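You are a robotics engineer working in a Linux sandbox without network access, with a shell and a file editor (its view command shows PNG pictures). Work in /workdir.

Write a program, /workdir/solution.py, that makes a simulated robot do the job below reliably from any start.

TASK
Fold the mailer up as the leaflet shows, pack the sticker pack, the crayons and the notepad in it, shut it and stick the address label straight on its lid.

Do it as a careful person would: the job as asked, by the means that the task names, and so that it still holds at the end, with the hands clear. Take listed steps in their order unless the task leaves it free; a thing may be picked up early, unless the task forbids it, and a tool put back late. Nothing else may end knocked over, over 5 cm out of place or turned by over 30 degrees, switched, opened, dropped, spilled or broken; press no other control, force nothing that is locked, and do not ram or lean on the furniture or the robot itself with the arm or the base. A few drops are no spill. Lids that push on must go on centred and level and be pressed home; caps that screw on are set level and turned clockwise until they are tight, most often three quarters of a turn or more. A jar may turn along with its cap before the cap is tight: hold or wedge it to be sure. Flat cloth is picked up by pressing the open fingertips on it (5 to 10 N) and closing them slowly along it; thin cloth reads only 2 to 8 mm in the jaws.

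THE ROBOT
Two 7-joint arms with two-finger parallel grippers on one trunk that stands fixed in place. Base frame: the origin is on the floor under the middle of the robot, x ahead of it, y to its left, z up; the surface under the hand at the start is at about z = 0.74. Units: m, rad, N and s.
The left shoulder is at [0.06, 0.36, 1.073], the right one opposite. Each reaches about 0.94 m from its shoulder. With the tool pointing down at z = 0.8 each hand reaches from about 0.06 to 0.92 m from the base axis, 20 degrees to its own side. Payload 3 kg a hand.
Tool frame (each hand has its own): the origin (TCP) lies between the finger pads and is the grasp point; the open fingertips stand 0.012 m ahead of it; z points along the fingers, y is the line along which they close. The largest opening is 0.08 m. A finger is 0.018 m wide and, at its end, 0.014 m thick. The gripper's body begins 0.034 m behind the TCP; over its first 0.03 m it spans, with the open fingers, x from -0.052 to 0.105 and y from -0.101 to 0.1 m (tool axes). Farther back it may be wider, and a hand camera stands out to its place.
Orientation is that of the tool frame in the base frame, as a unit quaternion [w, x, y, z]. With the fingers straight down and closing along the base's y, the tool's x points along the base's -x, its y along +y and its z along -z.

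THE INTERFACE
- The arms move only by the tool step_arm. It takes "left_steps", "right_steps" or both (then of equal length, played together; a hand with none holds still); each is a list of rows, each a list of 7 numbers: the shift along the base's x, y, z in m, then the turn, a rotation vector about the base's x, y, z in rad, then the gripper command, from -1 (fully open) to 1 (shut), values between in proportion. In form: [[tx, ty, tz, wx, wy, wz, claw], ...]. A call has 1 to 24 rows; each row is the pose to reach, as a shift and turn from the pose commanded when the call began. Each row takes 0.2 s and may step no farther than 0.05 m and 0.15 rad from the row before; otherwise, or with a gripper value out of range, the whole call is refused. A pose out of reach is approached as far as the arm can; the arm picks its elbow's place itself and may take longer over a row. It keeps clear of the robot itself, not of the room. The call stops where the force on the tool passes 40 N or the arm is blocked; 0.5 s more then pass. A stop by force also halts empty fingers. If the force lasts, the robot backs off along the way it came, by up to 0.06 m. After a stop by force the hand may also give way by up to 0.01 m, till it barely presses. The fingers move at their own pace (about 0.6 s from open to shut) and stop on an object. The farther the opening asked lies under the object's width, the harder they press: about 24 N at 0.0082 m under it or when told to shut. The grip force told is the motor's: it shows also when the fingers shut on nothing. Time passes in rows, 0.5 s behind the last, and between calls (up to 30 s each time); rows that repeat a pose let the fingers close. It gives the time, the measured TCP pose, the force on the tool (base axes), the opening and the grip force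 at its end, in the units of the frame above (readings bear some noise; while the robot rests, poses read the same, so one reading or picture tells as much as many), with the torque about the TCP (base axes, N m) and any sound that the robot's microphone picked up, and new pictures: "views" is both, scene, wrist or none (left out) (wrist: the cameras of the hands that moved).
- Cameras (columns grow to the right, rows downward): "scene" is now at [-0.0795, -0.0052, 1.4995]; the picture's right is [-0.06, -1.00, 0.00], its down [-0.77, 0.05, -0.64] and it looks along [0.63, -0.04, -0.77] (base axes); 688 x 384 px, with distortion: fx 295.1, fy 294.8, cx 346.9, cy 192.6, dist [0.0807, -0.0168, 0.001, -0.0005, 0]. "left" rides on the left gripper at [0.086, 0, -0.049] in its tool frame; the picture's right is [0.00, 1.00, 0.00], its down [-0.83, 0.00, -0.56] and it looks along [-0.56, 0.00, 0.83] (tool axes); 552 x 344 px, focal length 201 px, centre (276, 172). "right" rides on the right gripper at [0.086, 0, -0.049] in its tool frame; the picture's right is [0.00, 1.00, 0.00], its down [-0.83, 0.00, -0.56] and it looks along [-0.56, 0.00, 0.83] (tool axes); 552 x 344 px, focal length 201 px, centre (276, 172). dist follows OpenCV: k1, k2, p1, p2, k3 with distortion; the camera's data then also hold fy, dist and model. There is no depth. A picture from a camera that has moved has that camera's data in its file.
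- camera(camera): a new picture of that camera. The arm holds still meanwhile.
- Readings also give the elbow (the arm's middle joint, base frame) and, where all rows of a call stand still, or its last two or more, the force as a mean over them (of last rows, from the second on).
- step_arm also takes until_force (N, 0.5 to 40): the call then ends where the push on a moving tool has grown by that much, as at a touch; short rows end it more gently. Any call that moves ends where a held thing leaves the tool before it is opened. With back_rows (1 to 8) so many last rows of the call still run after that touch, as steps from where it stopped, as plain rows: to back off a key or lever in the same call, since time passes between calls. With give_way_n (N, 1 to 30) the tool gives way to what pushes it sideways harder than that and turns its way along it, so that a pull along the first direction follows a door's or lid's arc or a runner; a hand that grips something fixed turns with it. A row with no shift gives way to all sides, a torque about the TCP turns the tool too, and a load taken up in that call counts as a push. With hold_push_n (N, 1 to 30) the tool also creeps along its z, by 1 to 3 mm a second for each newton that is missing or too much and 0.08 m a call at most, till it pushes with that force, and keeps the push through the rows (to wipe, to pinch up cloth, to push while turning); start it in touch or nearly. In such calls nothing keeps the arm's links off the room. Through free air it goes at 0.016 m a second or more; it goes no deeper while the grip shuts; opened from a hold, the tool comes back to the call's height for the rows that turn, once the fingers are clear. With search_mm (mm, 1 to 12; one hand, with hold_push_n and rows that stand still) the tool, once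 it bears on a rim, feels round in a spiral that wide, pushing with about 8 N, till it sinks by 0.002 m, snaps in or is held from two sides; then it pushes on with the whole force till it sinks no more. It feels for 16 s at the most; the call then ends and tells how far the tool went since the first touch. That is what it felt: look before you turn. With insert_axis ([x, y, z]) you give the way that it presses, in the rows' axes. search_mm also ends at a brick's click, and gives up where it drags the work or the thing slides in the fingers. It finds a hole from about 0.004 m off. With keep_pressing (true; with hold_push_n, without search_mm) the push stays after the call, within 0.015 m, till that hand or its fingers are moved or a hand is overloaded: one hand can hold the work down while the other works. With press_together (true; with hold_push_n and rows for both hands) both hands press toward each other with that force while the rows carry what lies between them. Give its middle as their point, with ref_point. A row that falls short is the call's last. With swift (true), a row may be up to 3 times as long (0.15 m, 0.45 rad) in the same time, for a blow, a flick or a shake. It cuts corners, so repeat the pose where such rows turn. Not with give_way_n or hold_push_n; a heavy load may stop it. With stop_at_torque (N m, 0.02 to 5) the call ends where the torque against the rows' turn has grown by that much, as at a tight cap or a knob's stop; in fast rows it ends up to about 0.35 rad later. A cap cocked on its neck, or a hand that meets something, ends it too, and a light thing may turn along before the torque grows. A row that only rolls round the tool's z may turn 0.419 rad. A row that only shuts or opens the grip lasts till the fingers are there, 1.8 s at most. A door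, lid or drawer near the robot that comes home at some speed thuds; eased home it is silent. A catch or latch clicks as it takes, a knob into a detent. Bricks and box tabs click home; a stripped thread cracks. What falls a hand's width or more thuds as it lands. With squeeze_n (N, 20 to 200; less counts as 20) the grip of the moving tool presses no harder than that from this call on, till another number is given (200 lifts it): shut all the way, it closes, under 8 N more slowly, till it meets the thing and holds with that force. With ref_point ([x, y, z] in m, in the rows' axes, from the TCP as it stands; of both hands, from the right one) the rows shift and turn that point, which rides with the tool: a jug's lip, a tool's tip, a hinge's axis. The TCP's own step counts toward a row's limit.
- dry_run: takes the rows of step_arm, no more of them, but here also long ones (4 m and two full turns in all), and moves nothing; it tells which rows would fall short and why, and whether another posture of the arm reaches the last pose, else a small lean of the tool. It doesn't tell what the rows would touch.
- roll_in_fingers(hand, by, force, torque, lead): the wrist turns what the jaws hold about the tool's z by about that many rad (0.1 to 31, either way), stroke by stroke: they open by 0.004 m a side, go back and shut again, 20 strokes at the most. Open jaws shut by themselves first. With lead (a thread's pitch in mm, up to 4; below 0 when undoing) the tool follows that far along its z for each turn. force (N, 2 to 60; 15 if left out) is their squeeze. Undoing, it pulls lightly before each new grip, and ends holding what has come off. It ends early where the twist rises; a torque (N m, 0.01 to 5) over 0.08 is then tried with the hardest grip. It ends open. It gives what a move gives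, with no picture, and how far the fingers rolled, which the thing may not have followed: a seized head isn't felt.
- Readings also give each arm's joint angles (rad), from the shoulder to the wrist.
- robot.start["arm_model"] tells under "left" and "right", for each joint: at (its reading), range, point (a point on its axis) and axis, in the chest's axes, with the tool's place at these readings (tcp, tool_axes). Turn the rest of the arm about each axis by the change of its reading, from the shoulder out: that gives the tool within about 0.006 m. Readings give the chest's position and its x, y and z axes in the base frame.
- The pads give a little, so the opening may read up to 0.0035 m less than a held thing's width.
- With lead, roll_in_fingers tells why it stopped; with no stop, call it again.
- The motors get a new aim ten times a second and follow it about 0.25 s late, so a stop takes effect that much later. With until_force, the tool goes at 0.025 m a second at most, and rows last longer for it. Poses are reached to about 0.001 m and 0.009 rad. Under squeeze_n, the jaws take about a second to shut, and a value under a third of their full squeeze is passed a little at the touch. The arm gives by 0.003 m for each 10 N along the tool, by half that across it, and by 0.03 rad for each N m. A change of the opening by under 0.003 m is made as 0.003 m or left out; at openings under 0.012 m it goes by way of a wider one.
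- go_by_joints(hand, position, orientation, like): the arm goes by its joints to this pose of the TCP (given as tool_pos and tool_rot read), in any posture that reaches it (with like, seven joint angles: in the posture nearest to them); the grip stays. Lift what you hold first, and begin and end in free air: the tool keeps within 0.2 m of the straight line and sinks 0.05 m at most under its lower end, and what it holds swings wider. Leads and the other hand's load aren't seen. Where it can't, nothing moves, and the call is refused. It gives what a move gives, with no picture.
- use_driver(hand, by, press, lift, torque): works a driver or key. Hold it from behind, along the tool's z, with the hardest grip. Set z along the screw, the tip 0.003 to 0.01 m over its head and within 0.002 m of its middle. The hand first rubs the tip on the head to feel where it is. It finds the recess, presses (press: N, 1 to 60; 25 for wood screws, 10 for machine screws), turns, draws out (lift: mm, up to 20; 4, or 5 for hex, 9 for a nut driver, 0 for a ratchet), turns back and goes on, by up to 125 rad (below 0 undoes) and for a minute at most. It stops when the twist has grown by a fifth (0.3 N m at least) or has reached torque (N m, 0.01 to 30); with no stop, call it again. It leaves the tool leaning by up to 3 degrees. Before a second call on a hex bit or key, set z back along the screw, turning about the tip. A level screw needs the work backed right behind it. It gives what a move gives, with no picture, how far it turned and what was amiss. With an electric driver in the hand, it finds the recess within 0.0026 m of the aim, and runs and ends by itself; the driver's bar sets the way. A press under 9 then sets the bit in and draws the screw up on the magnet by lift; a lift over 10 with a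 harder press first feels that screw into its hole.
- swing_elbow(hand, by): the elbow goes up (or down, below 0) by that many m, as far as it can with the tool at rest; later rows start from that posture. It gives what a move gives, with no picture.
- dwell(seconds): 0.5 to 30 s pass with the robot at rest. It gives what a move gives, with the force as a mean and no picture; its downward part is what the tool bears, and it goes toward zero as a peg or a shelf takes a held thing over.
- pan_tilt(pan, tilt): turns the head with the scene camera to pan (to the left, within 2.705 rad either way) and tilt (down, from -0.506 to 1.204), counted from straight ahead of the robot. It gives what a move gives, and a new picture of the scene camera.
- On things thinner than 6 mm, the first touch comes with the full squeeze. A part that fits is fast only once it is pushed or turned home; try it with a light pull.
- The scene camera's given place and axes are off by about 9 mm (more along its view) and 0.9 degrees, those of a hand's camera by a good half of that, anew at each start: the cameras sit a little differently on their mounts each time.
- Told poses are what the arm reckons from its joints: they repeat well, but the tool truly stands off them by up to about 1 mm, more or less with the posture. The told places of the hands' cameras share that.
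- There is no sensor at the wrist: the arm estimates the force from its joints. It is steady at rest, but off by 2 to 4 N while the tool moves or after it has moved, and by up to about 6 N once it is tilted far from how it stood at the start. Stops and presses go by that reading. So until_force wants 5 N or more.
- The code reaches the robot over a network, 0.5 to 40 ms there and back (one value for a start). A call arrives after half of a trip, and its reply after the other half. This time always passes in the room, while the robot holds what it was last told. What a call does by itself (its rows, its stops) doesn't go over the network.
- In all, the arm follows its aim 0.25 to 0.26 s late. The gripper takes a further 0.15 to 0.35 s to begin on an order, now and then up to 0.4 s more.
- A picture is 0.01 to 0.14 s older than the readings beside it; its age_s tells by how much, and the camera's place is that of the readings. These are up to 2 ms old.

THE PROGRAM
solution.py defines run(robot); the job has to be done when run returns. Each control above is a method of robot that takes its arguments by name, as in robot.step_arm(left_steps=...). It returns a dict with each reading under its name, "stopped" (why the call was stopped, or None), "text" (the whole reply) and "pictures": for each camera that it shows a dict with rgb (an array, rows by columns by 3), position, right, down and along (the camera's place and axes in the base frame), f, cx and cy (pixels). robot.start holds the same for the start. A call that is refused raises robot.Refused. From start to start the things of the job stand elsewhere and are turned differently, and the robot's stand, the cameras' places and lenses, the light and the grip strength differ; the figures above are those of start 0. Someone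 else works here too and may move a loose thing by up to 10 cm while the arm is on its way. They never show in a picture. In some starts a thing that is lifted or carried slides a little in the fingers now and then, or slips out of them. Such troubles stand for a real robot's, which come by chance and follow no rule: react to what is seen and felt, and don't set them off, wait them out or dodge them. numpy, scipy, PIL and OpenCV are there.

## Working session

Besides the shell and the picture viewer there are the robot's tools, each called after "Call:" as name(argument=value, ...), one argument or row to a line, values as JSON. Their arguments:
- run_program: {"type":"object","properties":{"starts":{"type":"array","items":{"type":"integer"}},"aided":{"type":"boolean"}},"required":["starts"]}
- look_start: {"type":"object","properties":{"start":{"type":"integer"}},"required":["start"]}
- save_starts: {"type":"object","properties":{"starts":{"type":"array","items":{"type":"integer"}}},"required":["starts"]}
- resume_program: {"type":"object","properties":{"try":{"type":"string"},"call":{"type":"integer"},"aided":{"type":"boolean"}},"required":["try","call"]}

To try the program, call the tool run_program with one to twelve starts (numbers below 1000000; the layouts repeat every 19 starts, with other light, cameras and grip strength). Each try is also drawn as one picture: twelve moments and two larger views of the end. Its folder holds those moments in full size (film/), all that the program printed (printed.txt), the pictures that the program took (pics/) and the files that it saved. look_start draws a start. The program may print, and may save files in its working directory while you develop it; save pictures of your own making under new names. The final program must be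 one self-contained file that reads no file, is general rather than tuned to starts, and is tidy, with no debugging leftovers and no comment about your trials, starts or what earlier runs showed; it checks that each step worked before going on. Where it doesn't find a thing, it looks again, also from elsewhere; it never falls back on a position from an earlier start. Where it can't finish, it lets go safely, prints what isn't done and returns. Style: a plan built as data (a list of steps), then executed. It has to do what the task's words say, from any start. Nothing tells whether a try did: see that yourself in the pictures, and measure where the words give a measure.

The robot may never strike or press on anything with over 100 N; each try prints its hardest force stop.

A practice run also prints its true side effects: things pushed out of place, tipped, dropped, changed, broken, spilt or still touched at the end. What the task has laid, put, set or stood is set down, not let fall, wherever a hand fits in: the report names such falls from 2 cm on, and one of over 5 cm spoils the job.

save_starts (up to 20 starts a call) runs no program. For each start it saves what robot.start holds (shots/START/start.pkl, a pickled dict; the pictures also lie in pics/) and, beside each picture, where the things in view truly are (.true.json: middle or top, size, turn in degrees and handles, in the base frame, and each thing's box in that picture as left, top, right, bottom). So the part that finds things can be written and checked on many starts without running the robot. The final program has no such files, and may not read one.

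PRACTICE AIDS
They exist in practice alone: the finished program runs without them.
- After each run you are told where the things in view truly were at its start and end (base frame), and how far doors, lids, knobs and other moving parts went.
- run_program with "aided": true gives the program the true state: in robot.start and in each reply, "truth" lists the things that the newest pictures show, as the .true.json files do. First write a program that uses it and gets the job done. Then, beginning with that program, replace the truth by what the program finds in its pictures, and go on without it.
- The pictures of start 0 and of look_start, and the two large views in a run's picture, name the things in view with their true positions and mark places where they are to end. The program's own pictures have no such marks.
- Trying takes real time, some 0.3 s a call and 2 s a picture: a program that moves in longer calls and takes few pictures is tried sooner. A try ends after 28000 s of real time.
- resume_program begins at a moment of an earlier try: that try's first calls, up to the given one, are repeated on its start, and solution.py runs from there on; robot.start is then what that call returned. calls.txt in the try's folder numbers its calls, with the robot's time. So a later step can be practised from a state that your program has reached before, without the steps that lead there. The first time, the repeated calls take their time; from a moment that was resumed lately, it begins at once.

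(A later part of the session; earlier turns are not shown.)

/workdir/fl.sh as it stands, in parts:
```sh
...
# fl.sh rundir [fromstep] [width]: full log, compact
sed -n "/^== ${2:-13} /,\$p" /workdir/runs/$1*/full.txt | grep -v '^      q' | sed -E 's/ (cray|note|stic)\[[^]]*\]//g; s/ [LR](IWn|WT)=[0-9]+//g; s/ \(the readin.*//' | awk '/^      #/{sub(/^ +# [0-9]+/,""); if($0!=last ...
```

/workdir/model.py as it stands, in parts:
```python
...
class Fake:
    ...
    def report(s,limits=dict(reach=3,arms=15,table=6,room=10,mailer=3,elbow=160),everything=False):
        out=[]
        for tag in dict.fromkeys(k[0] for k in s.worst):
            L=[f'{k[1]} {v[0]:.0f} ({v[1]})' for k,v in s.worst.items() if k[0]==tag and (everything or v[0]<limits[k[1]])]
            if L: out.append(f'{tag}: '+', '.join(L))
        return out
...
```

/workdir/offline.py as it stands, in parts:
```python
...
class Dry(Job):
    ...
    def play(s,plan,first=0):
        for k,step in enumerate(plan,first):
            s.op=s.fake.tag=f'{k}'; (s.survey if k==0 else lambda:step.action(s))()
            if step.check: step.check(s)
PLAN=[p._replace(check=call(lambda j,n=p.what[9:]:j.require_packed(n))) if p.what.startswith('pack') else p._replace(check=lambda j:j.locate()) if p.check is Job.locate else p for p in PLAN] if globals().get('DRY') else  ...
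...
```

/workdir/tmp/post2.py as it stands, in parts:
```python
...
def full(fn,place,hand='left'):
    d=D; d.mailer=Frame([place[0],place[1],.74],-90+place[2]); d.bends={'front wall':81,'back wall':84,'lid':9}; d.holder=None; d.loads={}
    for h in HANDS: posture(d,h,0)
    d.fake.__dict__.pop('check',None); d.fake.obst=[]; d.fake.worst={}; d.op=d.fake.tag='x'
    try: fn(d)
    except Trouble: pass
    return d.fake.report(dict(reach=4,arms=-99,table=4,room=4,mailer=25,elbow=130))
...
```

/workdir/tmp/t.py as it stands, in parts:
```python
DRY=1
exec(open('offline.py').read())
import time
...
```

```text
truly, at the start (base frame, m): mailer middle [0.426, -0.086, 0.741], turned -104.0 degrees; sticker pack middle [0.486, 0.303, 0.752], turned 119.0 degrees; mailer inside top [0.43, -0.087, 0.743], turned -104.0 degrees; crayons middle [0.416, 0.265, 0.753], turned 120.0 degrees; notepad middle [0.557, 0.342, 0.752], turned 117.0 degrees; address label middle [0.556, -0.342, 0.815], turned -84.0 degrees; mailer back wall middle [0.512, -0.107, 0.741], turned to -0.0 degrees (shut 90.0, open 0.0); mailer right back ear middle [0.481, -0.224, 0.741], turned to 0.0 degrees (shut 90.0, open 0.0); mailer lid middle [0.595, -0.128, 0.741], turned to -0.0 degrees (shut 90.0, open 0.0); mailer right lid wing middle [0.571, -0.233, 0.741], turned to 0.0 degrees (shut 90.0, open 0.0); mailer right outer wall middle [0.395, -0.21, 0.741], turned to -0.0 degrees (shut 90.0, open 0.0); label feeder middle [0.598, -0.337, 0.777], turned -84.0 degrees; mailer right wall top middle [0.388, -0.241, 0.741], turned to 0.0 degrees (shut 90.0, open 0.0); mailer tuck flap middle [0.676, -0.147, 0.741], turned to -0.0 degrees (shut 90.0, open 0.0); mailer left back ear middle [0.539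, 0.011, 0.741], turned to 0.0 degrees (shut 90.0, open 0.0); mailer left lid wing middle [0.623, -0.023, 0.741], turned to 0.0 degrees (shut 90.0, open 0.0)
truly, at the end (base frame, m): mailer middle [0.385, -0.129, 0.742], turned -91.0 degrees; sticker pack middle [0.486, 0.303, 0.752], turned 119.0 degrees; mailer inside top [0.389, -0.13, 0.743], turned -91.0 degrees; crayons middle [0.416, 0.265, 0.753], turned 120.0 degrees; notepad middle [0.557, 0.342, 0.752], turned 117.0 degrees; address label middle [0.556, -0.342, 0.815], turned -84.0 degrees; mailer right inner wall middle [0.38, -0.321, 0.741], turned to 0.3 degrees (shut 90.0, open 0.0); mailer right wall top middle [0.381, -0.289, 0.742], turned to -0.4 degrees (shut 90.0, open 0.0); mailer right outer wall middle [0.382, -0.257, 0.742], turned to 0.0 degrees (shut 90.0, open 0.0); mailer right front ear middle [0.318, -0.249, 0.769], turned to -1.2 degrees (shut 90.0, open 0.0); mailer tuck flap middle [0.632, -0.136, 0.803], turned to 1.0 degrees (shut 90.0, open 0.0); mailer left lid wing middle [0.557, -0.025, 0.778], turned to 0.0 degrees (shut 90.0, open 0.0); mailer right back ear middle [0.467, -0.253, 0.75], turned to 0.0 degrees (shut 90.0, open 0.0); mailer lid middle [0.554, -0.134, 0.778], turned to -0.4 degrees (shut 90.0, open 0.0); mailer left back ear middle [0.473, -0.011, 0.75], turned to 0.0 degrees (shut 90.0, open 0.0); mailer right lid wing middle [0.552, -0.242, 0.778], turned to 0.0 degrees (shut 90.0, open 0.0)
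truly, parts that move: mailer back wall turns from 90 (shut) to 0 (open) degrees: -0 at the start, -2 to 52.2 on the way, 18.4 at the end; mailer right back ear turns from 90 (shut) to 0 (open) degrees: 0 at the start, 0 to 0 on the way, 0 at the end; mailer lid turns from 90 (shut) to 0 (open) degrees: -0 at the start, -1.3 to 11.7 on the way, -0.4 at the end; mailer right lid wing turns from 90 (shut) to 0 (open) degrees: 0 at the start, 0 to 0 on the way, 0 at the end; mailer right outer wall turns from 90 (shut) to 0 (open) degrees: -0 at the start, -0 to 0.3 on the way, 0 at the end; mailer right wall top turns from 90 (shut) to 0 (open) degrees: 0 at the start, -0.4 to 0.4 on the way, -0.4 at the end; mailer tuck flap turns from 90 (shut) to 0 (open) degrees: -0 at the start, -0.1 to 1.1 on the way, 1 at the end; mailer left back ear turns from 90 (shut) to 0 (open) degrees: 0 at the start, 0 to 0 on the way, 0 at the end
fold up the front wall: a move was stopped: stopped in row 16 (right hand): the force on the tool passed its limit at 40 N (the readings are from after the stop); the commanded pose is now the measured one
fold up the back wall: a move was stopped: stopped in row 2 (left hand): the force on the tool passed its limit at 40 N (the readings are from after the stop); the commanded pose is now the measured one
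fold up the back wall: a move was stopped: stopped in row 4 (left hand): the force on the tool passed its limit at 40 N (the readings are from after the stop); the commanded pose is now the measured one

start 34: the program ran to its end; ended at 153 s after 108 calls; force stops 0; side effects: none; picture: runs/068_start34/film.png
truly, at the start (base frame, m): mailer middle [0.444, -0.212, 0.741], turned -99.0 degrees; sticker pack middle [0.481, 0.242, 0.752], turned -113.0 degrees; mailer inside top [0.448, -0.213, 0.743], turned -99.0 degrees; crayons middle [0.554, 0.212, 0.753], turned -111.0 degrees; notepad middle [0.406, 0.274, 0.752], turned -115.0 degrees; address label middle [0.517, -0.452, 0.815], turned -117.0 degrees; mailer back wall middle [0.531, -0.226, 0.741], turned to -0.0 degrees (shut 90.0, open 0.0); mailer lid middle [0.617, -0.24, 0.741], turned to -0.0 degrees (shut 90.0, open 0.0); mailer right back ear middle [0.511, -0.345, 0.741], turned to 0.0 degrees (shut 90.0, open 0.0); mailer right lid wing middle [0.601, -0.347, 0.741], turned to 0.0 degrees (shut 90.0, open 0.0); mailer left lid wing middle [0.635, -0.133, 0.741], turned to 0.0 degrees (shut 90.0, open 0.0); mailer tuck flap middle [0.698, -0.253, 0.741], turned to -0.0 degrees (shut 90.0, open 0.0); mailer left back ear middle [0.549, -0.106, 0.741], turned to 0.0 degrees (shut 90.0, open 0.0); mailer right outer wall middle [0.424, -0.338, 0.741], turned to -0.0 degrees (shut 90.0, open 0.0); label feeder middle [0.554, -0.47, 0.777], turned -117.0 degrees; mailer right wall top middle [0.419, -0.37, 0.741], turned to 0.0 degrees (shut 90.0, open 0.0)
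truly, at the end (base frame, m): mailer middle [0.335, -0.098, 0.762], turned -94.0 degrees; sticker pack middle [0.481, 0.242, 0.752], turned -113.0 degrees; mailer inside top [0.339, -0.098, 0.762], turned -94.0 degrees; crayons middle [0.554, 0.212, 0.753], turned -111.0 degrees; notepad middle [0.406, 0.274, 0.752], turned -115.0 degrees; address label middle [0.517, -0.452, 0.815], turned -117.0 degrees; mailer right inner wall middle [0.322, -0.289, 0.763], turned to -0.0 degrees (shut 90.0, open 0.0); mailer right wall top middle [0.324, -0.257, 0.762], turned to 0.4 degrees (shut 90.0, open 0.0); mailer right front ear middle [0.276, -0.215, 0.809], turned to -1.1 degrees (shut 90.0, open 0.0); mailer right outer wall middle [0.326, -0.225, 0.762], turned to 0.3 degrees (shut 90.0, open 0.0); mailer right back ear middle [0.41, -0.224, 0.742], turned to 0.1 degrees (shut 90.0, open 0.0); order tray middle [0.482, 0.242, 0.745], turned -113.0 degrees; mailer right lid wing middle [0.499, -0.217, 0.742], turned to 0.0 degrees (shut 90.0, open 0.0); mailer front wall middle [0.284, -0.094, 0.81], turned to 80.9 degrees (shut 90.0, open 0.0); mailer left inner wall middle [0.347, 0.094, 0.762], turned to -0.0 degrees (shut 90.0, open 0.0); mailer back wall middle [0.419, -0.103, 0.742], turned to 19.7 degrees (shut 90.0, open 0.0)
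truly, parts that move: mailer back wall turns from 90 (shut) to 0 (open) degrees: -0 at the start, -1.8 to 52.5 on the way, 19.7 at the end; mailer lid turns from 90 (shut) to 0 (open) degrees: -0 at the start, -1.1 to 11.6 on the way, -0.1 at the end; mailer right back ear turns from 90 (shut) to 0 (open) degrees: 0 at the start, 0 to 0.1 on the way, 0.1 at the end; mailer right lid wing turns from 90 (shut) to 0 (open) degrees: 0 at the start, 0 to 0 on the way, 0 at the end; mailer left lid wing turns from 90 (shut) to 0 (open) degrees: 0 at the start, 0 to 0 on the way, 0 at the end; mailer tuck flap turns from 90 (shut) to 0 (open) degrees: -0 at the start, -0 to 1 on the way, 1 at the end; mailer left back ear turns from 90 (shut) to 0 (open) degrees: 0 at the start, 0 to 0 on the way, 0 at the end; mailer right outer wall turns from 90 (shut) to 0 (open) degrees: -0 at the start, -0 to 0.4 on the way, 0.3 at the end
fold up the back wall: a move was stopped: it fell short
fold up the back wall: a move was stopped: it fell short

start 35: the program ran to its end; ended at 226 s after 175 calls; force stops 3, the hardest at 40 N; side effects: mailer left inner is still touched; picture: runs/068_start35/film.png
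truly, at the start (base frame, m): mailer middle [0.455, -0.201, 0.741], turned -91.0 degrees; sticker pack middle [0.441, 0.264, 0.752], turned -33.0 degrees; mailer inside top [0.459, -0.202, 0.743], turned -91.0 degrees; crayons middle [0.484, 0.33, 0.753], turned -31.0 degrees; notepad middle [0.397, 0.196, 0.752], turned -35.0 degrees; address label middle [0.54, -0.442, 0.815], turned -118.0 degrees; order tray middle [0.441, 0.265, 0.745], turned -33.0 degrees; mailer left inner wall middle [0.46, -0.01, 0.741], turned to 0.0 degrees (shut 90.0, open 0.0); mailer right back ear middle [0.539, -0.325, 0.741], turned to 0.0 degrees (shut 90.0, open 0.0); mailer right outer wall middle [0.452, -0.329, 0.741], turned to -0.0 degrees (shut 90.0, open 0.0); mailer left wall top middle [0.459, -0.042, 0.741], turned to 0.0 degrees (shut 90.0, open 0.0); mailer right wall top middle [0.451, -0.361, 0.741], turned to 0.0 degrees (shut 90.0, open 0.0); label feeder middle [0.577, -0.462, 0.777], turned -118.0 degrees; mailer right inner wall middle [0.45, -0.393, 0.741], turned to 0.0 degrees (shut 90.0, open 0.0); mailer left outer wall middle [0.458, -0.074, 0.741], turned to -0.0 degrees (shut 90.0, open 0.0); mailer back wall middle [0.543, -0.204, 0.741], turned to -0.0 degrees (shut 90.0, open 0.0)
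truly, at the end (base frame, m): mailer middle [0.386, -0.108, 0.742], turned -91.0 degrees; sticker pack middle [0.441, 0.264, 0.752], turned -33.0 degrees; mailer inside top [0.39, -0.108, 0.743], turned -91.0 degrees; crayons middle [0.484, 0.33, 0.753], turned -31.0 degrees; notepad middle [0.397, 0.196, 0.752], turned -35.0 degrees; address label middle [0.54, -0.442, 0.815], turned -118.0 degrees; mailer left inner wall middle [0.391, 0.084, 0.741], turned to 0.3 degrees (shut 90.0, open 0.0); mailer left wall top middle [0.39, 0.052, 0.742], turned to -0.3 degrees (shut 90.0, open 0.0); mailer left outer wall middle [0.389, 0.02, 0.742], turned to 0.0 degrees (shut 90.0, open 0.0); mailer left front ear middle [0.325, 0.015, 0.769], turned to -1.1 degrees (shut 90.0, open 0.0); mailer right lid wing middle [0.554, -0.22, 0.778], turned to 0.0 degrees (shut 90.0, open 0.0); mailer tuck flap middle [0.633, -0.114, 0.804], turned to 0.8 degrees (shut 90.0, open 0.0); mailer left back ear middle [0.474, 0.011, 0.75], turned to 0.0 degrees (shut 90.0, open 0.0); mailer lid middle [0.555, -0.112, 0.778], turned to -0.3 degrees (shut 90.0, open 0.0); mailer right back ear middle [0.469, -0.231, 0.75], turned to 0.0 degrees (shut 90.0, open 0.0); mailer left lid wing middle [0.559, -0.004, 0.778], turned to 0.1 degrees (shut 90.0, open 0.0)
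truly, parts that move: mailer left inner wall turns from 90 (shut) to 0 (open) degrees: 0 at the start, 0 to 0.3 on the way, 0.3 at the end; mailer right back ear turns from 90 (shut) to 0 (open) degrees: 0 at the start, 0 to 0 on the way, 0 at the end; mailer right outer wall turns from 90 (shut) to 0 (open) degrees: -0 at the start, -0 to 0.4 on the way, 0.3 at the end; mailer left wall top turns from 90 (shut) to 0 (open) degrees: 0 at the start, -0.3 to 0.9 on the way, -0.3 at the end; mailer right wall top turns from 90 (shut) to 0 (open) degrees: 0 at the start, 0 to 0.4 on the way, 0.3 at the end; mailer right inner wall turns from 90 (shut) to 0 (open) degrees: 0 at the start, 0 to 0 on the way, -0 at the end; mailer left outer wall turns from 90 (shut) to 0 (open) degrees: -0 at the start, -0.1 to 0.1 on the way, 0 at the end; mailer back wall turns from 90 (shut) to 0 (open) degrees: -0 at the start, -1.7 to 52.7 on the way, 18.6 at the end
fold up the front wall: a move was stopped: stopped in row 16 (right hand): the force on the tool passed its limit at 40 N (the readings are from after the stop); the commanded pose is now the measured one
fold up the back wall: a move was stopped: stopped in row 3 (right hand): the force on the tool passed its limit at 40 N (the readings are from after the stop); the commanded pose is now the measured one
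fold up the back wall: a move was stopped: stopped in row 4 (right hand): the force on the tool passed its limit at 40 N (the readings are from after the stop); the commanded pose is now the measured one

start 37: the program ran to its end; ended at 388 s after 252 calls; force stops 1, the hardest at 44 N; side effects: mailer front is still touched; mailer lid is still touched; mailer left dust is still touched; mailer left inner is still touched; picture: runs/068_start37/film.png
truly, at the start (base frame, m): mailer middle [0.502, -0.09, 0.741], turned -76.0 degrees; sticker pack middle [0.557, 0.288, 0.752], turned 54.0 degrees; mailer inside top [0.505, -0.089, 0.743], turned -76.0 degrees; crayons middle [0.493, 0.334, 0.753], turned 56.0 degrees; notepad middle [0.623, 0.241, 0.752], turned 53.0 degrees; address label middle [0.603, -0.429, 0.815], turned -111.0 degrees; order tray middle [0.556, 0.288, 0.745], turned 54.0 degrees; mailer right back ear middle [0.616, -0.185, 0.741], turned to 0.0 degrees (shut 90.0, open 0.0); mailer right lid wing middle [0.699, -0.151, 0.741], turned to 0.0 degrees (shut 90.0, open 0.0); mailer right outer wall middle [0.533, -0.213, 0.741], turned to -0.0 degrees (shut 90.0, open 0.0); mailer right wall top middle [0.541, -0.245, 0.741], turned to 0.0 degrees (shut 90.0, open 0.0); mailer right inner wall middle [0.549, -0.275, 0.741], turned to 0.0 degrees (shut 90.0, open 0.0); mailer back wall middle [0.587, -0.068, 0.741], turned to -0.0 degrees (shut 90.0, open 0.0); mailer lid middle [0.671, -0.046, 0.741], turned to -0.0 degrees (shut 90.0, open 0.0); mailer left inner wall middle [0.454, 0.096, 0.741], turned to 0.0 degrees (shut 90.0, open 0.0); mailer left back ear middle [0.555, 0.049, 0.741], turned to 0.0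 degrees (shut 90.0, open 0.0)
truly, at the end (base frame, m): mailer middle [0.469, -0.05, 0.742], turned -85.0 degrees; sticker pack middle [0.557, 0.288, 0.752], turned 54.0 degrees; mailer inside top [0.473, -0.05, 0.743], turned -85.0 degrees; crayons middle [0.493, 0.334, 0.753], turned 56.0 degrees; notepad middle [0.623, 0.241, 0.752], turned 53.0 degrees; address label middle [0.603, -0.429, 0.815], turned -111.0 degrees; mailer left inner wall middle [0.462, 0.025, 0.794], turned to 66.4 degrees (shut 90.0, open 0.0); mailer left wall top middle [0.459, 0.054, 0.801], turned to 51.6 degrees (shut 90.0, open 0.0); mailer left outer wall middle [0.46, 0.052, 0.77], turned to 81.0 degrees (shut 90.0, open 0.0); mailer right front ear middle [0.446, -0.153, 0.769], turned to 77.9 degrees (shut 90.0, open 0.0); mailer left front ear middle [0.427, 0.041, 0.769], turned to 88.9 degrees (shut 90.0, open 0.0); mailer front wall middle [0.411, -0.056, 0.77], turned to 89.7 degrees (shut 90.0, open 0.0); mailer left lid wing middle [0.514, 0.063, 0.858], turned to -1.2 degrees (shut 90.0, open 0.0); mailer right outer wall middle [0.482, -0.177, 0.742], turned to 0.5 degrees (shut 90.0, open 0.0); mailer right back ear middle [0.512, -0.145, 0.77], turned to 82.6 degrees (shut 90.0, open 0.0); mailer back wall middle [0.529, -0.045, 0.771], turned to 88.9 degrees (shut 90.0, open 0.0)
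truly, parts that move: mailer right back ear turns from 90 (shut) to 0 (open) degrees: 0 at the start, -1 to 157.2 on the way, 82.6 at the end; mailer right lid wing turns from 90 (shut) to 0 (open) degrees: 0 at the start, -10.8 to 0 on the way, -1.1 at the end; mailer right outer wall turns from 90 (shut) to 0 (open) degrees: -0 at the start, -0 to 0.5 on the way, 0.5 at the end; mailer right wall top turns from 90 (shut) to 0 (open) degrees: 0 at the start, 0 to 0.3 on the way, 0.2 at the end; mailer right inner wall turns from 90 (shut) to 0 (open) degrees: 0 at the start, -0.1 to 0 on the way, -0.1 at the end; mailer back wall turns from 90 (shut) to 0 (open) degrees: -0 at the start, -1.2 to 141.5 on the way, 88.9 at the end; mailer lid turns from 90 (shut) to 0 (open) degrees: -0 at the start, -0.6 to 25.9 on the way, 10.2 at the end; mailer left inner wall turns from 90 (shut) to 0 (open) degrees: 0 at the start, -0.1 to 91.7 on the way, 66.4 at the end
roll the left side over the ears: a move was stopped: stopped in row 8 (left hand): the held thing left the tool; the commanded pose is now the measured one
roll the left side over the ears: a move was stopped: stopped in row 6 (left hand): the force on the tool passed its limit at 44 N (the readings are from after the stop); the commanded pose is now the measured one
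```

```bash
cd /workdir; for d in runs/068*; do echo "## $(basename $d) $(stat -c '%y' $d/state01.pkl $d/log.txt | cut -c12-19 | tr '\n' ' ')"; grep -B1 'TROUBLE\|FALSE\|FAILED\|REFUSED' $d/log.txt | grep -v '^--' | sed 's/ (the readin.*//; s/the force on the tool passed its limit/force/; s/a move was stopped: //; s/; the commanded.*//' | grep -v 'TROUBLE stopped' | cut -c1-175; done
```

```text
## 068_start21 20:26:10 20:33:51 
127 t=202 fold_back_ear:1101 l -66,-61,39 F 1,-3,17 o2.7 g36 | r 101,22,32 F 3,1,-1 o17.2  right hand out of reach, approached as far as the arm can: row 1 (row 1: joint 1, 6 
  TROUBLE it fell short
160 t=242 fold_back_ear:1101 l -65,-61,38 F 1,-4,17 o2.7 g36 | r 101,21,32 F 1,1,1 o16.8  right hand out of reach, approached as far as the arm can: row 1 (row 1: joint 1, 6 a
  TROUBLE it fell short
## 068_start22 20:26:10 20:47:33 
  #169 t=188 at 0.426,-0.019,-1 [0.99]  || M[1,3,2 y-0.4 t0] bw~1
  TROUBLE the blank does not follow the fingers
241 t=302 raise_back_wall:1038 l 0,-9,116 F 2,2,0 o0.0 g16 | r 181,0,6 F 1,-0,17 o71.6  left hand out of reach, approached as far as the arm can: row 1 (row 1: the arm would m
  TROUBLE it fell short
373 t=523 roller:1166 l -93,-7,21 F 2,3,2 o18.0 g2 | r 63,-58,38 F -0,0,2 o2.9 g21 stopped in row 8 (left hand): the held thing left the tool
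406 t=569 roller:1166 l -87,-5,45 F 1,2,2 o65.2 | r 66,-55,38 F -1,-0,5 o2.9 g21 stopped in row 5 (left hand): force at 46 N
## 068_start23 20:26:46 20:43:25 
43 t=52 slide:907 l -116,-50,91 F -0,-1,1 o0.0 g24 | r 104,68,64 F 1,1,0 o0.0 g24  right hand out of reach, approached as far as the arm can: row 3 (row 3: joint 6, 7 at its e
  TROUBLE it fell short
228 t=365 roller:1166 l -96,-6,22 F 0,1,1 o18.0 | r 64,-59,38 F 2,-0,2 o2.8 g31 stopped in row 8 (left hand): the held thing left the tool
263 t=413 roller:1166 l -90,-5,49 F -1,-0,1 o65.2 | r 68,-57,39 F 3,-0,2 o2.8 g32 stopped in row 4 (left hand): force at 52 N
## 068_start24 20:25:31 20:28:36 
77 t=90 slide:904 l -130,15,45 F 0,-0,2 o0.0 g21 | r 120,15,82 F -1,0,0 o0.0 g20  right hand out of reach, approached as far as the arm can: row 2 (row 2: the arm would meet t
  TROUBLE it fell short
96 t=108 slide:904 l -129,15,46 F 0,0,0 o0.0 g20 | r 120,16,81 F -1,0,0 o0.0 g21  right hand out of reach, approached as far as the arm can: row 2 (row 2: the arm would meet t
  TROUBLE it fell short
## 068_start26 20:26:42 20:59:06 
205 t=334 roller:1166 l -96,-6,22 F 2,-2,1 o9.2 g33 | r 65,-59,38 F -2,1,1 o3.0 g32 stopped in row 3 (right hand): force at 40 N
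## 068_start27 20:26:12 20:41:43 
189 t=288 fold_back_ear:1101 l -50,31,27 F 3,2,-3 o30.2 | r 66,-56,38 F 3,-6,16 o2.9 g30 stopped in row 4 (left hand): the arm was blocked (arm near the other arm)
240 t=365 roller:1166 l -95,-6,22 F 3,2,-3 o18.3 | r 64,-58,38 F -2,-3,0 o2.9 g29 stopped in row 8 (left hand): the held thing left the tool
274 t=411 roller:1166 l -84,-4,46 F 5,-0,3 o65.5 g2 | r 67,-58,38 F -2,-3,-0 o2.9 g30 stopped in row 6 (left hand): force at 46 N
## 068_start29 20:26:47 20:42:19 
201 t=333 roller:1166 l -94,-6,22 F 3,-1,-2 o18.7 | r 65,-59,38 F 1,0,0 o2.9 g26 stopped in row 8 (left hand): the held thing left the tool
234 t=378 roller:1166 l -85,-3,47 F 1,-2,2 o65.5 | r 68,-57,39 F 0,-0,-1 o2.9 g26 stopped in row 6 (left hand): force at 45 N
## 068_start32 20:25:35 20:54:11 
455 t=634 clamp_lid:1318 l -44,23,156 F -3,1,1 o74.9 | r 77,-59,60 F -0,4,2 o0.0 g30 stopped in row 8 (left hand): the held thing left the tool
480 t=665 clamp_lid:1318 l -45,23,160 F -1,1,1 o75.5 | r 77,-59,59 F 1,3,2 o0.0 g30 stopped in row 6 (left hand): the held thing left the tool
## 068_start33 20:26:46 20:32:33 
68 t=80 raise_front_wall:1063 l -34,-36,37 F -2,-0,-1 o0.0 g24 | r 25,10,9 F 1,2,1 o0.8 stopped in row 16 (right hand): force at 40 N
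132 t=180 raise_back_wall:1036 l -111,268,27 F -1,2,-1 o10.0 | r 179,0,6 F 1,2,4 o69.9 stopped in row 2 (left hand): force at 40 N
154 t=206 raise_back_wall:1036 l -85,267,28 F -0,2,-1 o10.0 | r 180,0,7 F 0,1,4 o68.6 stopped in row 4 (left hand): force at 40 N
## 068_start34 20:25:26 20:29:42 
94 t=138 approach:826 l -373,64,200 F 0,0,0 o80.0 | r 216,27,144 F -1,-1,0 o71.1  right hand out of reach, approached as far as the arm can: row 3 (row 3: the arm would meet t
  TROUBLE it fell short
108 t=153 approach:826 l -373,64,200 F -0,0,0 o80.0 | r 215,27,144 F -1,-1,1 o69.9  right hand out of reach, approached as far as the arm can: row 1 (row 1: the arm would meet
  TROUBLE it fell short
## 068_start35 20:26:10 20:32:13 
84 t=98 raise_front_wall:1063 l -34,-24,35 F -1,-1,4 o0.0 g16 | r 24,11,9 F 1,2,2 o10.0 stopped in row 16 (right hand): force at 40 N
150 t=200 raise_back_wall:1036 l -187,1,3 F 1,-0,3 o70.0 | r 108,267,26 F -0,-1,1 o0.0 stopped in row 3 (right hand): force at 40 N
175 t=226 raise_back_wall:1036 l -188,1,3 F -0,-0,3 o70.0 | r 93,270,26 F -2,-1,3 o10.0 stopped in row 4 (right hand): force at 40 N
## 068_start37 20:25:29 20:41:04 
218 t=341 roller:1166 l -92,-7,22 F 2,1,-0 o17.0 g6 | r 64,-58,38 F -1,-1,1 o3.0 g30 stopped in row 8 (left hand): the held thing left the tool
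252 t=388 roller:1166 l -87,-3,47 F 2,-1,3 o65.1 | r 67,-58,39 F -1,-1,2 o3.0 g30 stopped in row 6 (left hand): force at 44 N
```

```bash
cd /workdir && cat > lr.sh <<'E'
#!/bin/bash
# lr.sh run_start first last [width] : calls of the full log, with joint angles if Q=1
awk -v a=$2 -v b=$3 -v q=${Q:-0} '/^[0-9]+ t=/{n=$1} n>=a&&n<=b{ if($1=="q"){ if(q) print } else print }' /workdir/runs/$1/full.txt | sed -E 's/ \(the readin.*//; s/the force on the tool passed its limit/force/; s/; the commanded.*//; s/ out of reach, approached as far as the arm can//; s/ (cray|note|stic)\[[^]]*\]//g' | cut -c1-${4:-190}
E
chmod +x lr.sh; ./lr.sh 068_start33 62 72; ./lr.sh 068_start33 104 132; echo; ./lr.sh 068_start35 80 86
```

```text
65 t=74 raise_front_wall:1060 l -35,-119,-16 F 1,1,0 o0.0 g24 | r 25,8,39 F 1,0,1 o0.0 g24  
66 t=74 press:956 l -35,-119,-16 F 0,1,1 o0.0 g24 | r 25,9,14 F 0,-1,2 o0.0 g24  
67 t=76 press:957 l -35,-119,-16 F 0,1,1 o0.0 g24 | r 25,8,9 F 3,-4,20 o0.0 g24  
68 t=80 raise_front_wall:1063 l -34,-36,37 F -2,-0,-1 o0.0 g24 | r 25,10,9 F 1,2,1 o0.8 stopped in row 16 (right hand): force at 40 N
  TROUBLE a move was stopped: stopped in row 16 (right hand): force at 40 N
69 t=81 back_off:1457 l -34,-36,35 F -1,-0,-2 o30.0 | r 25,11,9 F 1,1,2 o0.0  
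70 t=83 back_off:1458 l -35,-98,101 F 1,2,-1 o30.0 | r 25,11,9 F 1,1,1 o0.0  
71 t=84 back_off:1457 l -35,-97,100 F 1,2,-1 o30.0 | r 25,11,9 F 1,1,1 o30.0  
72 t=86 back_off:1458 l -35,-97,100 F 1,2,-1 o30.0 | r 25,71,77 F 0,-1,-0 o30.0  
107 t=125 raise_front_wall:1060 l -35,-119,-17 F 1,-0,-0 o0.0 g24 | r 25,9,39 F -0,1,2 o0.0 g25  
108 t=125 press:956 l -35,-119,-16 F 2,1,-1 o0.0 g24 | r 25,8,15 F 1,-1,1 o0.0 g24  
109 t=127 press:957 l -35,-119,-16 F 2,1,-1 o0.0 g24 | r 25,9,9 F 3,-4,17 o0.0 g24  
110 t=131 raise_front_wall:1063 l -35,-22,34 F -2,-6,-2 o0.0 g24 | r 24,12,9 F -0,4,14 o0.0 g24  
111 t=156 dwell raise_front_wall:1064 l -35,-21,33 F -1,-3,-2 o0.0 g24 | r 25,12,9 F -0,4,14 o0.0 g24  
112 t=159 raise_front_wall:1065 l -35,-84,37 F 1,3,0 o0.0 g24 | r 25,12,9 F -0,4,14 o0.0 g24  
113 t=161 raise_front_wall:1067 l -106,-91,145 F 0,2,-1 o0.0 g24 | r 95,8,160 F 0,1,1 o0.0 g24  
114 t=163 go_by_joints retire:742 l -450,47,250 F 2,1,3 o0.0 g25 | r 94,8,160 F 1,0,1 o0.0 g24  
115 t=165 go_by_joints retire:742 l -450,48,250 F -1,1,2 o0.0 g24 | r 381,37,250 F 0,1,0 o0.0 g24  
116 t=166 retire:744 l -400,47,200 F -2,-1,0 o79.9 | r 330,39,199 F 1,1,2 o79.9  
  #119 t=166 at 0.385,-0.129,-2 [0.97] FW:81 BW:17 L:1 B:18 || M[-0,2,20 y0.4 t18] bw~1
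== 3 fold up the back wall (call 119, t=166)
120 t=168 approach:826 l -401,18,200 F -1,-2,1 o79.9 | r 265,28,168 F 2,0,-0 o75.9  
121 t=169 approach:826 l -401,18,200 F -1,1,2 o79.9 | r 201,7,137 F 2,1,2 o72.9  
122 t=171 swing_elbow approach:826 l -401,18,200 F -1,-2,0 o79.9 | r 201,6,136 F -1,0,-0 o72.9  
123 t=172 approach:826 l -400,18,200 F -1,-1,1 o79.9 | r 179,-0,126 F 0,1,0 o69.9  
127 t=173 press:956 l -400,18,200 F -1,-2,2 o79.9 | r 179,-0,11 F 0,1,2 o69.9  
128 t=175 press:957 l -400,18,200 F 0,-1,0 o79.9 | r 179,0,6 F 0,-2,18 o69.9  
129 t=176 raise_back_wall:1035 l -286,118,174 F -2,1,0 o47.8 | r 179,0,6 F -1,-2,18 o69.9  
130 t=178 raise_back_wall:1035 l -172,217,148 F 1,1,-0 o15.7 | r 179,0,6 F -0,-2,18 o69.9  
131 t=179 raise_back_wall:1035 l -115,267,28 F -1,3,3 o0.0 g24 | r 179,0,6 F -0,-1,18 o69.9  
132 t=180 raise_back_wall:1036 l -111,268,27 F -1,2,-1 o10.0 | r 179,0,6 F 1,2,4 o69.9 stopped in row 2 (left hand): force at 40 N
  TROUBLE a move was stopped: stopped in row 2 (left hand): force at 40 N

81 t=92 raise_front_wall:1060 l -35,-118,-16 F 1,-2,1 o0.0 g16 | r 25,8,40 F 2,1,1 o0.0 g16  
82 t=93 press:956 l -35,-119,-16 F 1,-2,1 o0.0 g16 | r 25,8,14 F 2,1,1 o0.0 g15  
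83 t=94 press:957 l -35,-119,-16 F 1,-2,1 o0.0 g16 | r 25,8,9 F 4,-4,19 o0.0 g16  
84 t=98 raise_front_wall:1063 l -34,-24,35 F -1,-1,4 o0.0 g16 | r 24,11,9 F 1,2,2 o10.0 stopped in row 16 (right hand): force at 40 N
  TROUBLE a move was stopped: stopped in row 16 (right hand): force at 40 N
85 t=100 back_off:1457 l -34,-24,35 F -0,-2,3 o29.7 | r 24,11,9 F 2,2,2 o0.0  
86 t=101 back_off:1458 l -35,-86,99 F 0,-1,-1 o30.0 | r 24,11,9 F 2,2,2 o0.0  
```

```bash
cd /workdir && grep -h -B2 'raise_front_wall:1063' runs/068*/full.txt | grep -v '^--\|   q' | sed -E 's/raise_front_wall//; s/ g[0-9]+//g; s/the force on the tool passed its limit//' | cut -c1-120; grep -A1 'raise_front_wall:1063' runs/068_start3[35]/full.txt runs/068_start26/full.txt | grep '  q' | cut -c1-140; cat > tmp/u.py <<'E'
DRY=1
exec(open('offline.py').read())
for s in (14,16,7):
    d=Dry(s); d.play(PLAN[:3]); print(s,[l for l in d.fake.report(everything=True) if l.startswith('2:')])
E
python3 tmp/u.py
```

```text
66 t=73 press:957 l -35,-119,-17 F 1,-2,-0 o0.0 | r 25,9,9 F 4,-3,18 o0.0  
67 t=77 :1063 l -35,-22,33 F 1,-8,0 o0.0 | r 24,12,9 F -0,3,14 o0.0  
214 t=238 press:957 l -35,-119,-16 F 1,2,1 o0.0 | r 25,9,9 F 1,-2,14 o0.0  
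215 t=242 :1063 l -34,-21,34 F 1,-2,3 o0.0 | r 24,13,9 F -3,5,12 o0.0  
90 t=110 press:957 l -35,-119,-16 F -1,1,-1 o0.0 | r 25,9,9 F 4,-4,20 o0.0  
91 t=114 :1063 l -34,-23,34 F -0,-8,0 o0.0 | r 24,12,9 F 1,4,16 o0.0  
66 t=77 press:957 l -35,-119,-16 F 2,-1,2 o0.0 | r 25,9,9 F 1,-3,15 o0.0  
67 t=81 :1063 l -34,-22,34 F -0,-8,2 o0.0 | r 24,12,9 F -1,3,13 o0.0  
84 t=96 press:957 l -35,-119,-17 F 1,1,-2 o0.0 | r 25,8,9 F 1,-5,13 o0.0  
85 t=100 :1063 l -34,-22,33 F 1,-5,-2 o0.0 | r 24,12,9 F -3,3,10 o0.0  
66 t=78 press:957 l -34,-119,-16 F 1,-2,-1 o0.0 | r 25,8,9 F 4,-3,14 o0.0  
67 t=82 :1063 l -35,-21,34 F 1,-4,-2 o0.0 | r 24,12,9 F -0,4,11 o0.0  
83 t=98 press:957 l -35,-119,-16 F -2,0,-2 o0.0 | r 25,8,9 F 1,-3,12 o0.0  
84 t=101 :1063 l -35,-23,33 F -2,-5,-4 o0.0 | r 24,12,9 F -2,7,10 o0.0  
67 t=76 press:957 l -35,-119,-16 F 0,1,1 o0.0 | r 25,8,9 F 3,-4,20 o0.0  
68 t=80 :1063 l -34,-36,37 F -2,-0,-1 o0.0 | r 25,10,9 F 1,2,1 o0.8 stopped in row 16 (right hand):  at 40 N (the readin
109 t=127 press:957 l -35,-119,-16 F 2,1,-1 o0.0 | r 25,9,9 F 3,-4,17 o0.0  
110 t=131 :1063 l -35,-22,34 F -2,-6,-2 o0.0 | r 24,12,9 F -0,4,14 o0.0  
82 t=97 press:957 l -35,-119,-16 F 0,-2,0 o0.0 | r 25,9,9 F 4,-5,19 o0.0  
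83 t=100 :1063 l -34,-24,33 F -1,-10,0 o0.0 | r 24,12,9 F 1,2,15 o0.0  
83 t=94 press:957 l -35,-119,-16 F 1,-2,1 o0.0 | r 25,8,9 F 4,-4,19 o0.0  
84 t=98 :1063 l -34,-24,35 F -1,-1,4 o0.0 | r 24,11,9 F 1,2,2 o10.0 stopped in row 16 (right hand):  at 40 N (the readin
125 t=145 press:957 l -35,-118,-16 F 0,-2,2 o0.0 | r 25,8,9 F 5,-3,20 o0.0  
126 t=149 :1063 l -35,-21,33 F -2,-10,2 o0.0 | r 25,11,9 F 1,3,18 o0.0  
82 t=92 press:957 l -35,-119,-16 F 3,-1,1 o0.0 | r 25,9,9 F 3,-5,16 o0.0  
83 t=95 :1063 l -34,-23,33 F 2,-7,2 o0.0 | r 24,13,9 F -1,6,12 o0.0  
runs/068_start33/full.txt-      q [ 1.2  0.5  0.   2.2 -1.5  0.7 -0.6] [ 0.7  0.6 -0.3  2.2  0.5  1.1  0. ]
runs/068_start33/full.txt-      q [ 1.1  0.5  0.1  2.2 -1.6  0.7 -0.6] [ 0.7  0.6 -0.3  2.2  0.5  1.1  0.1]
runs/068_start35/full.txt-      q [ 1.1  0.5  0.   2.3 -1.6  0.7 -0.5] [ 0.8  0.6 -0.3  2.2  0.5  1.1  0.1]
runs/068_start35/full.txt-      q [ 1.1  0.5  0.   2.3 -1.6  0.7 -0.6] [ 0.7  0.6 -0.2  2.2  0.5  1.1  0.1]
runs/068_start26/full.txt-      q [ 1.1  0.6 -0.1  2.1 -1.5  0.6 -0.7] [ 0.7  0.7 -0.3  2.   0.5  1.2  0. ]
14 ['2: reach 7 (l j4), arms 18 (cam/cam), table 16 (r box), room 12 (l box/stand), mailer 0 (l slab/m front wall), elbow 270 ()']
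16 ['2: reach 7 (l j4), arms 18 (cam/cam), table 16 (r box), room 12 (l box/stand), mailer 0 (l slab/m front wall), elbow 270 ()']
7 ['2: reach 10 (l j4), arms 18 (cam/cam), table 16 (r box), room 50 (l box/stand), mailer 0 (l slab/m front wall), elbow 271 ()']
```

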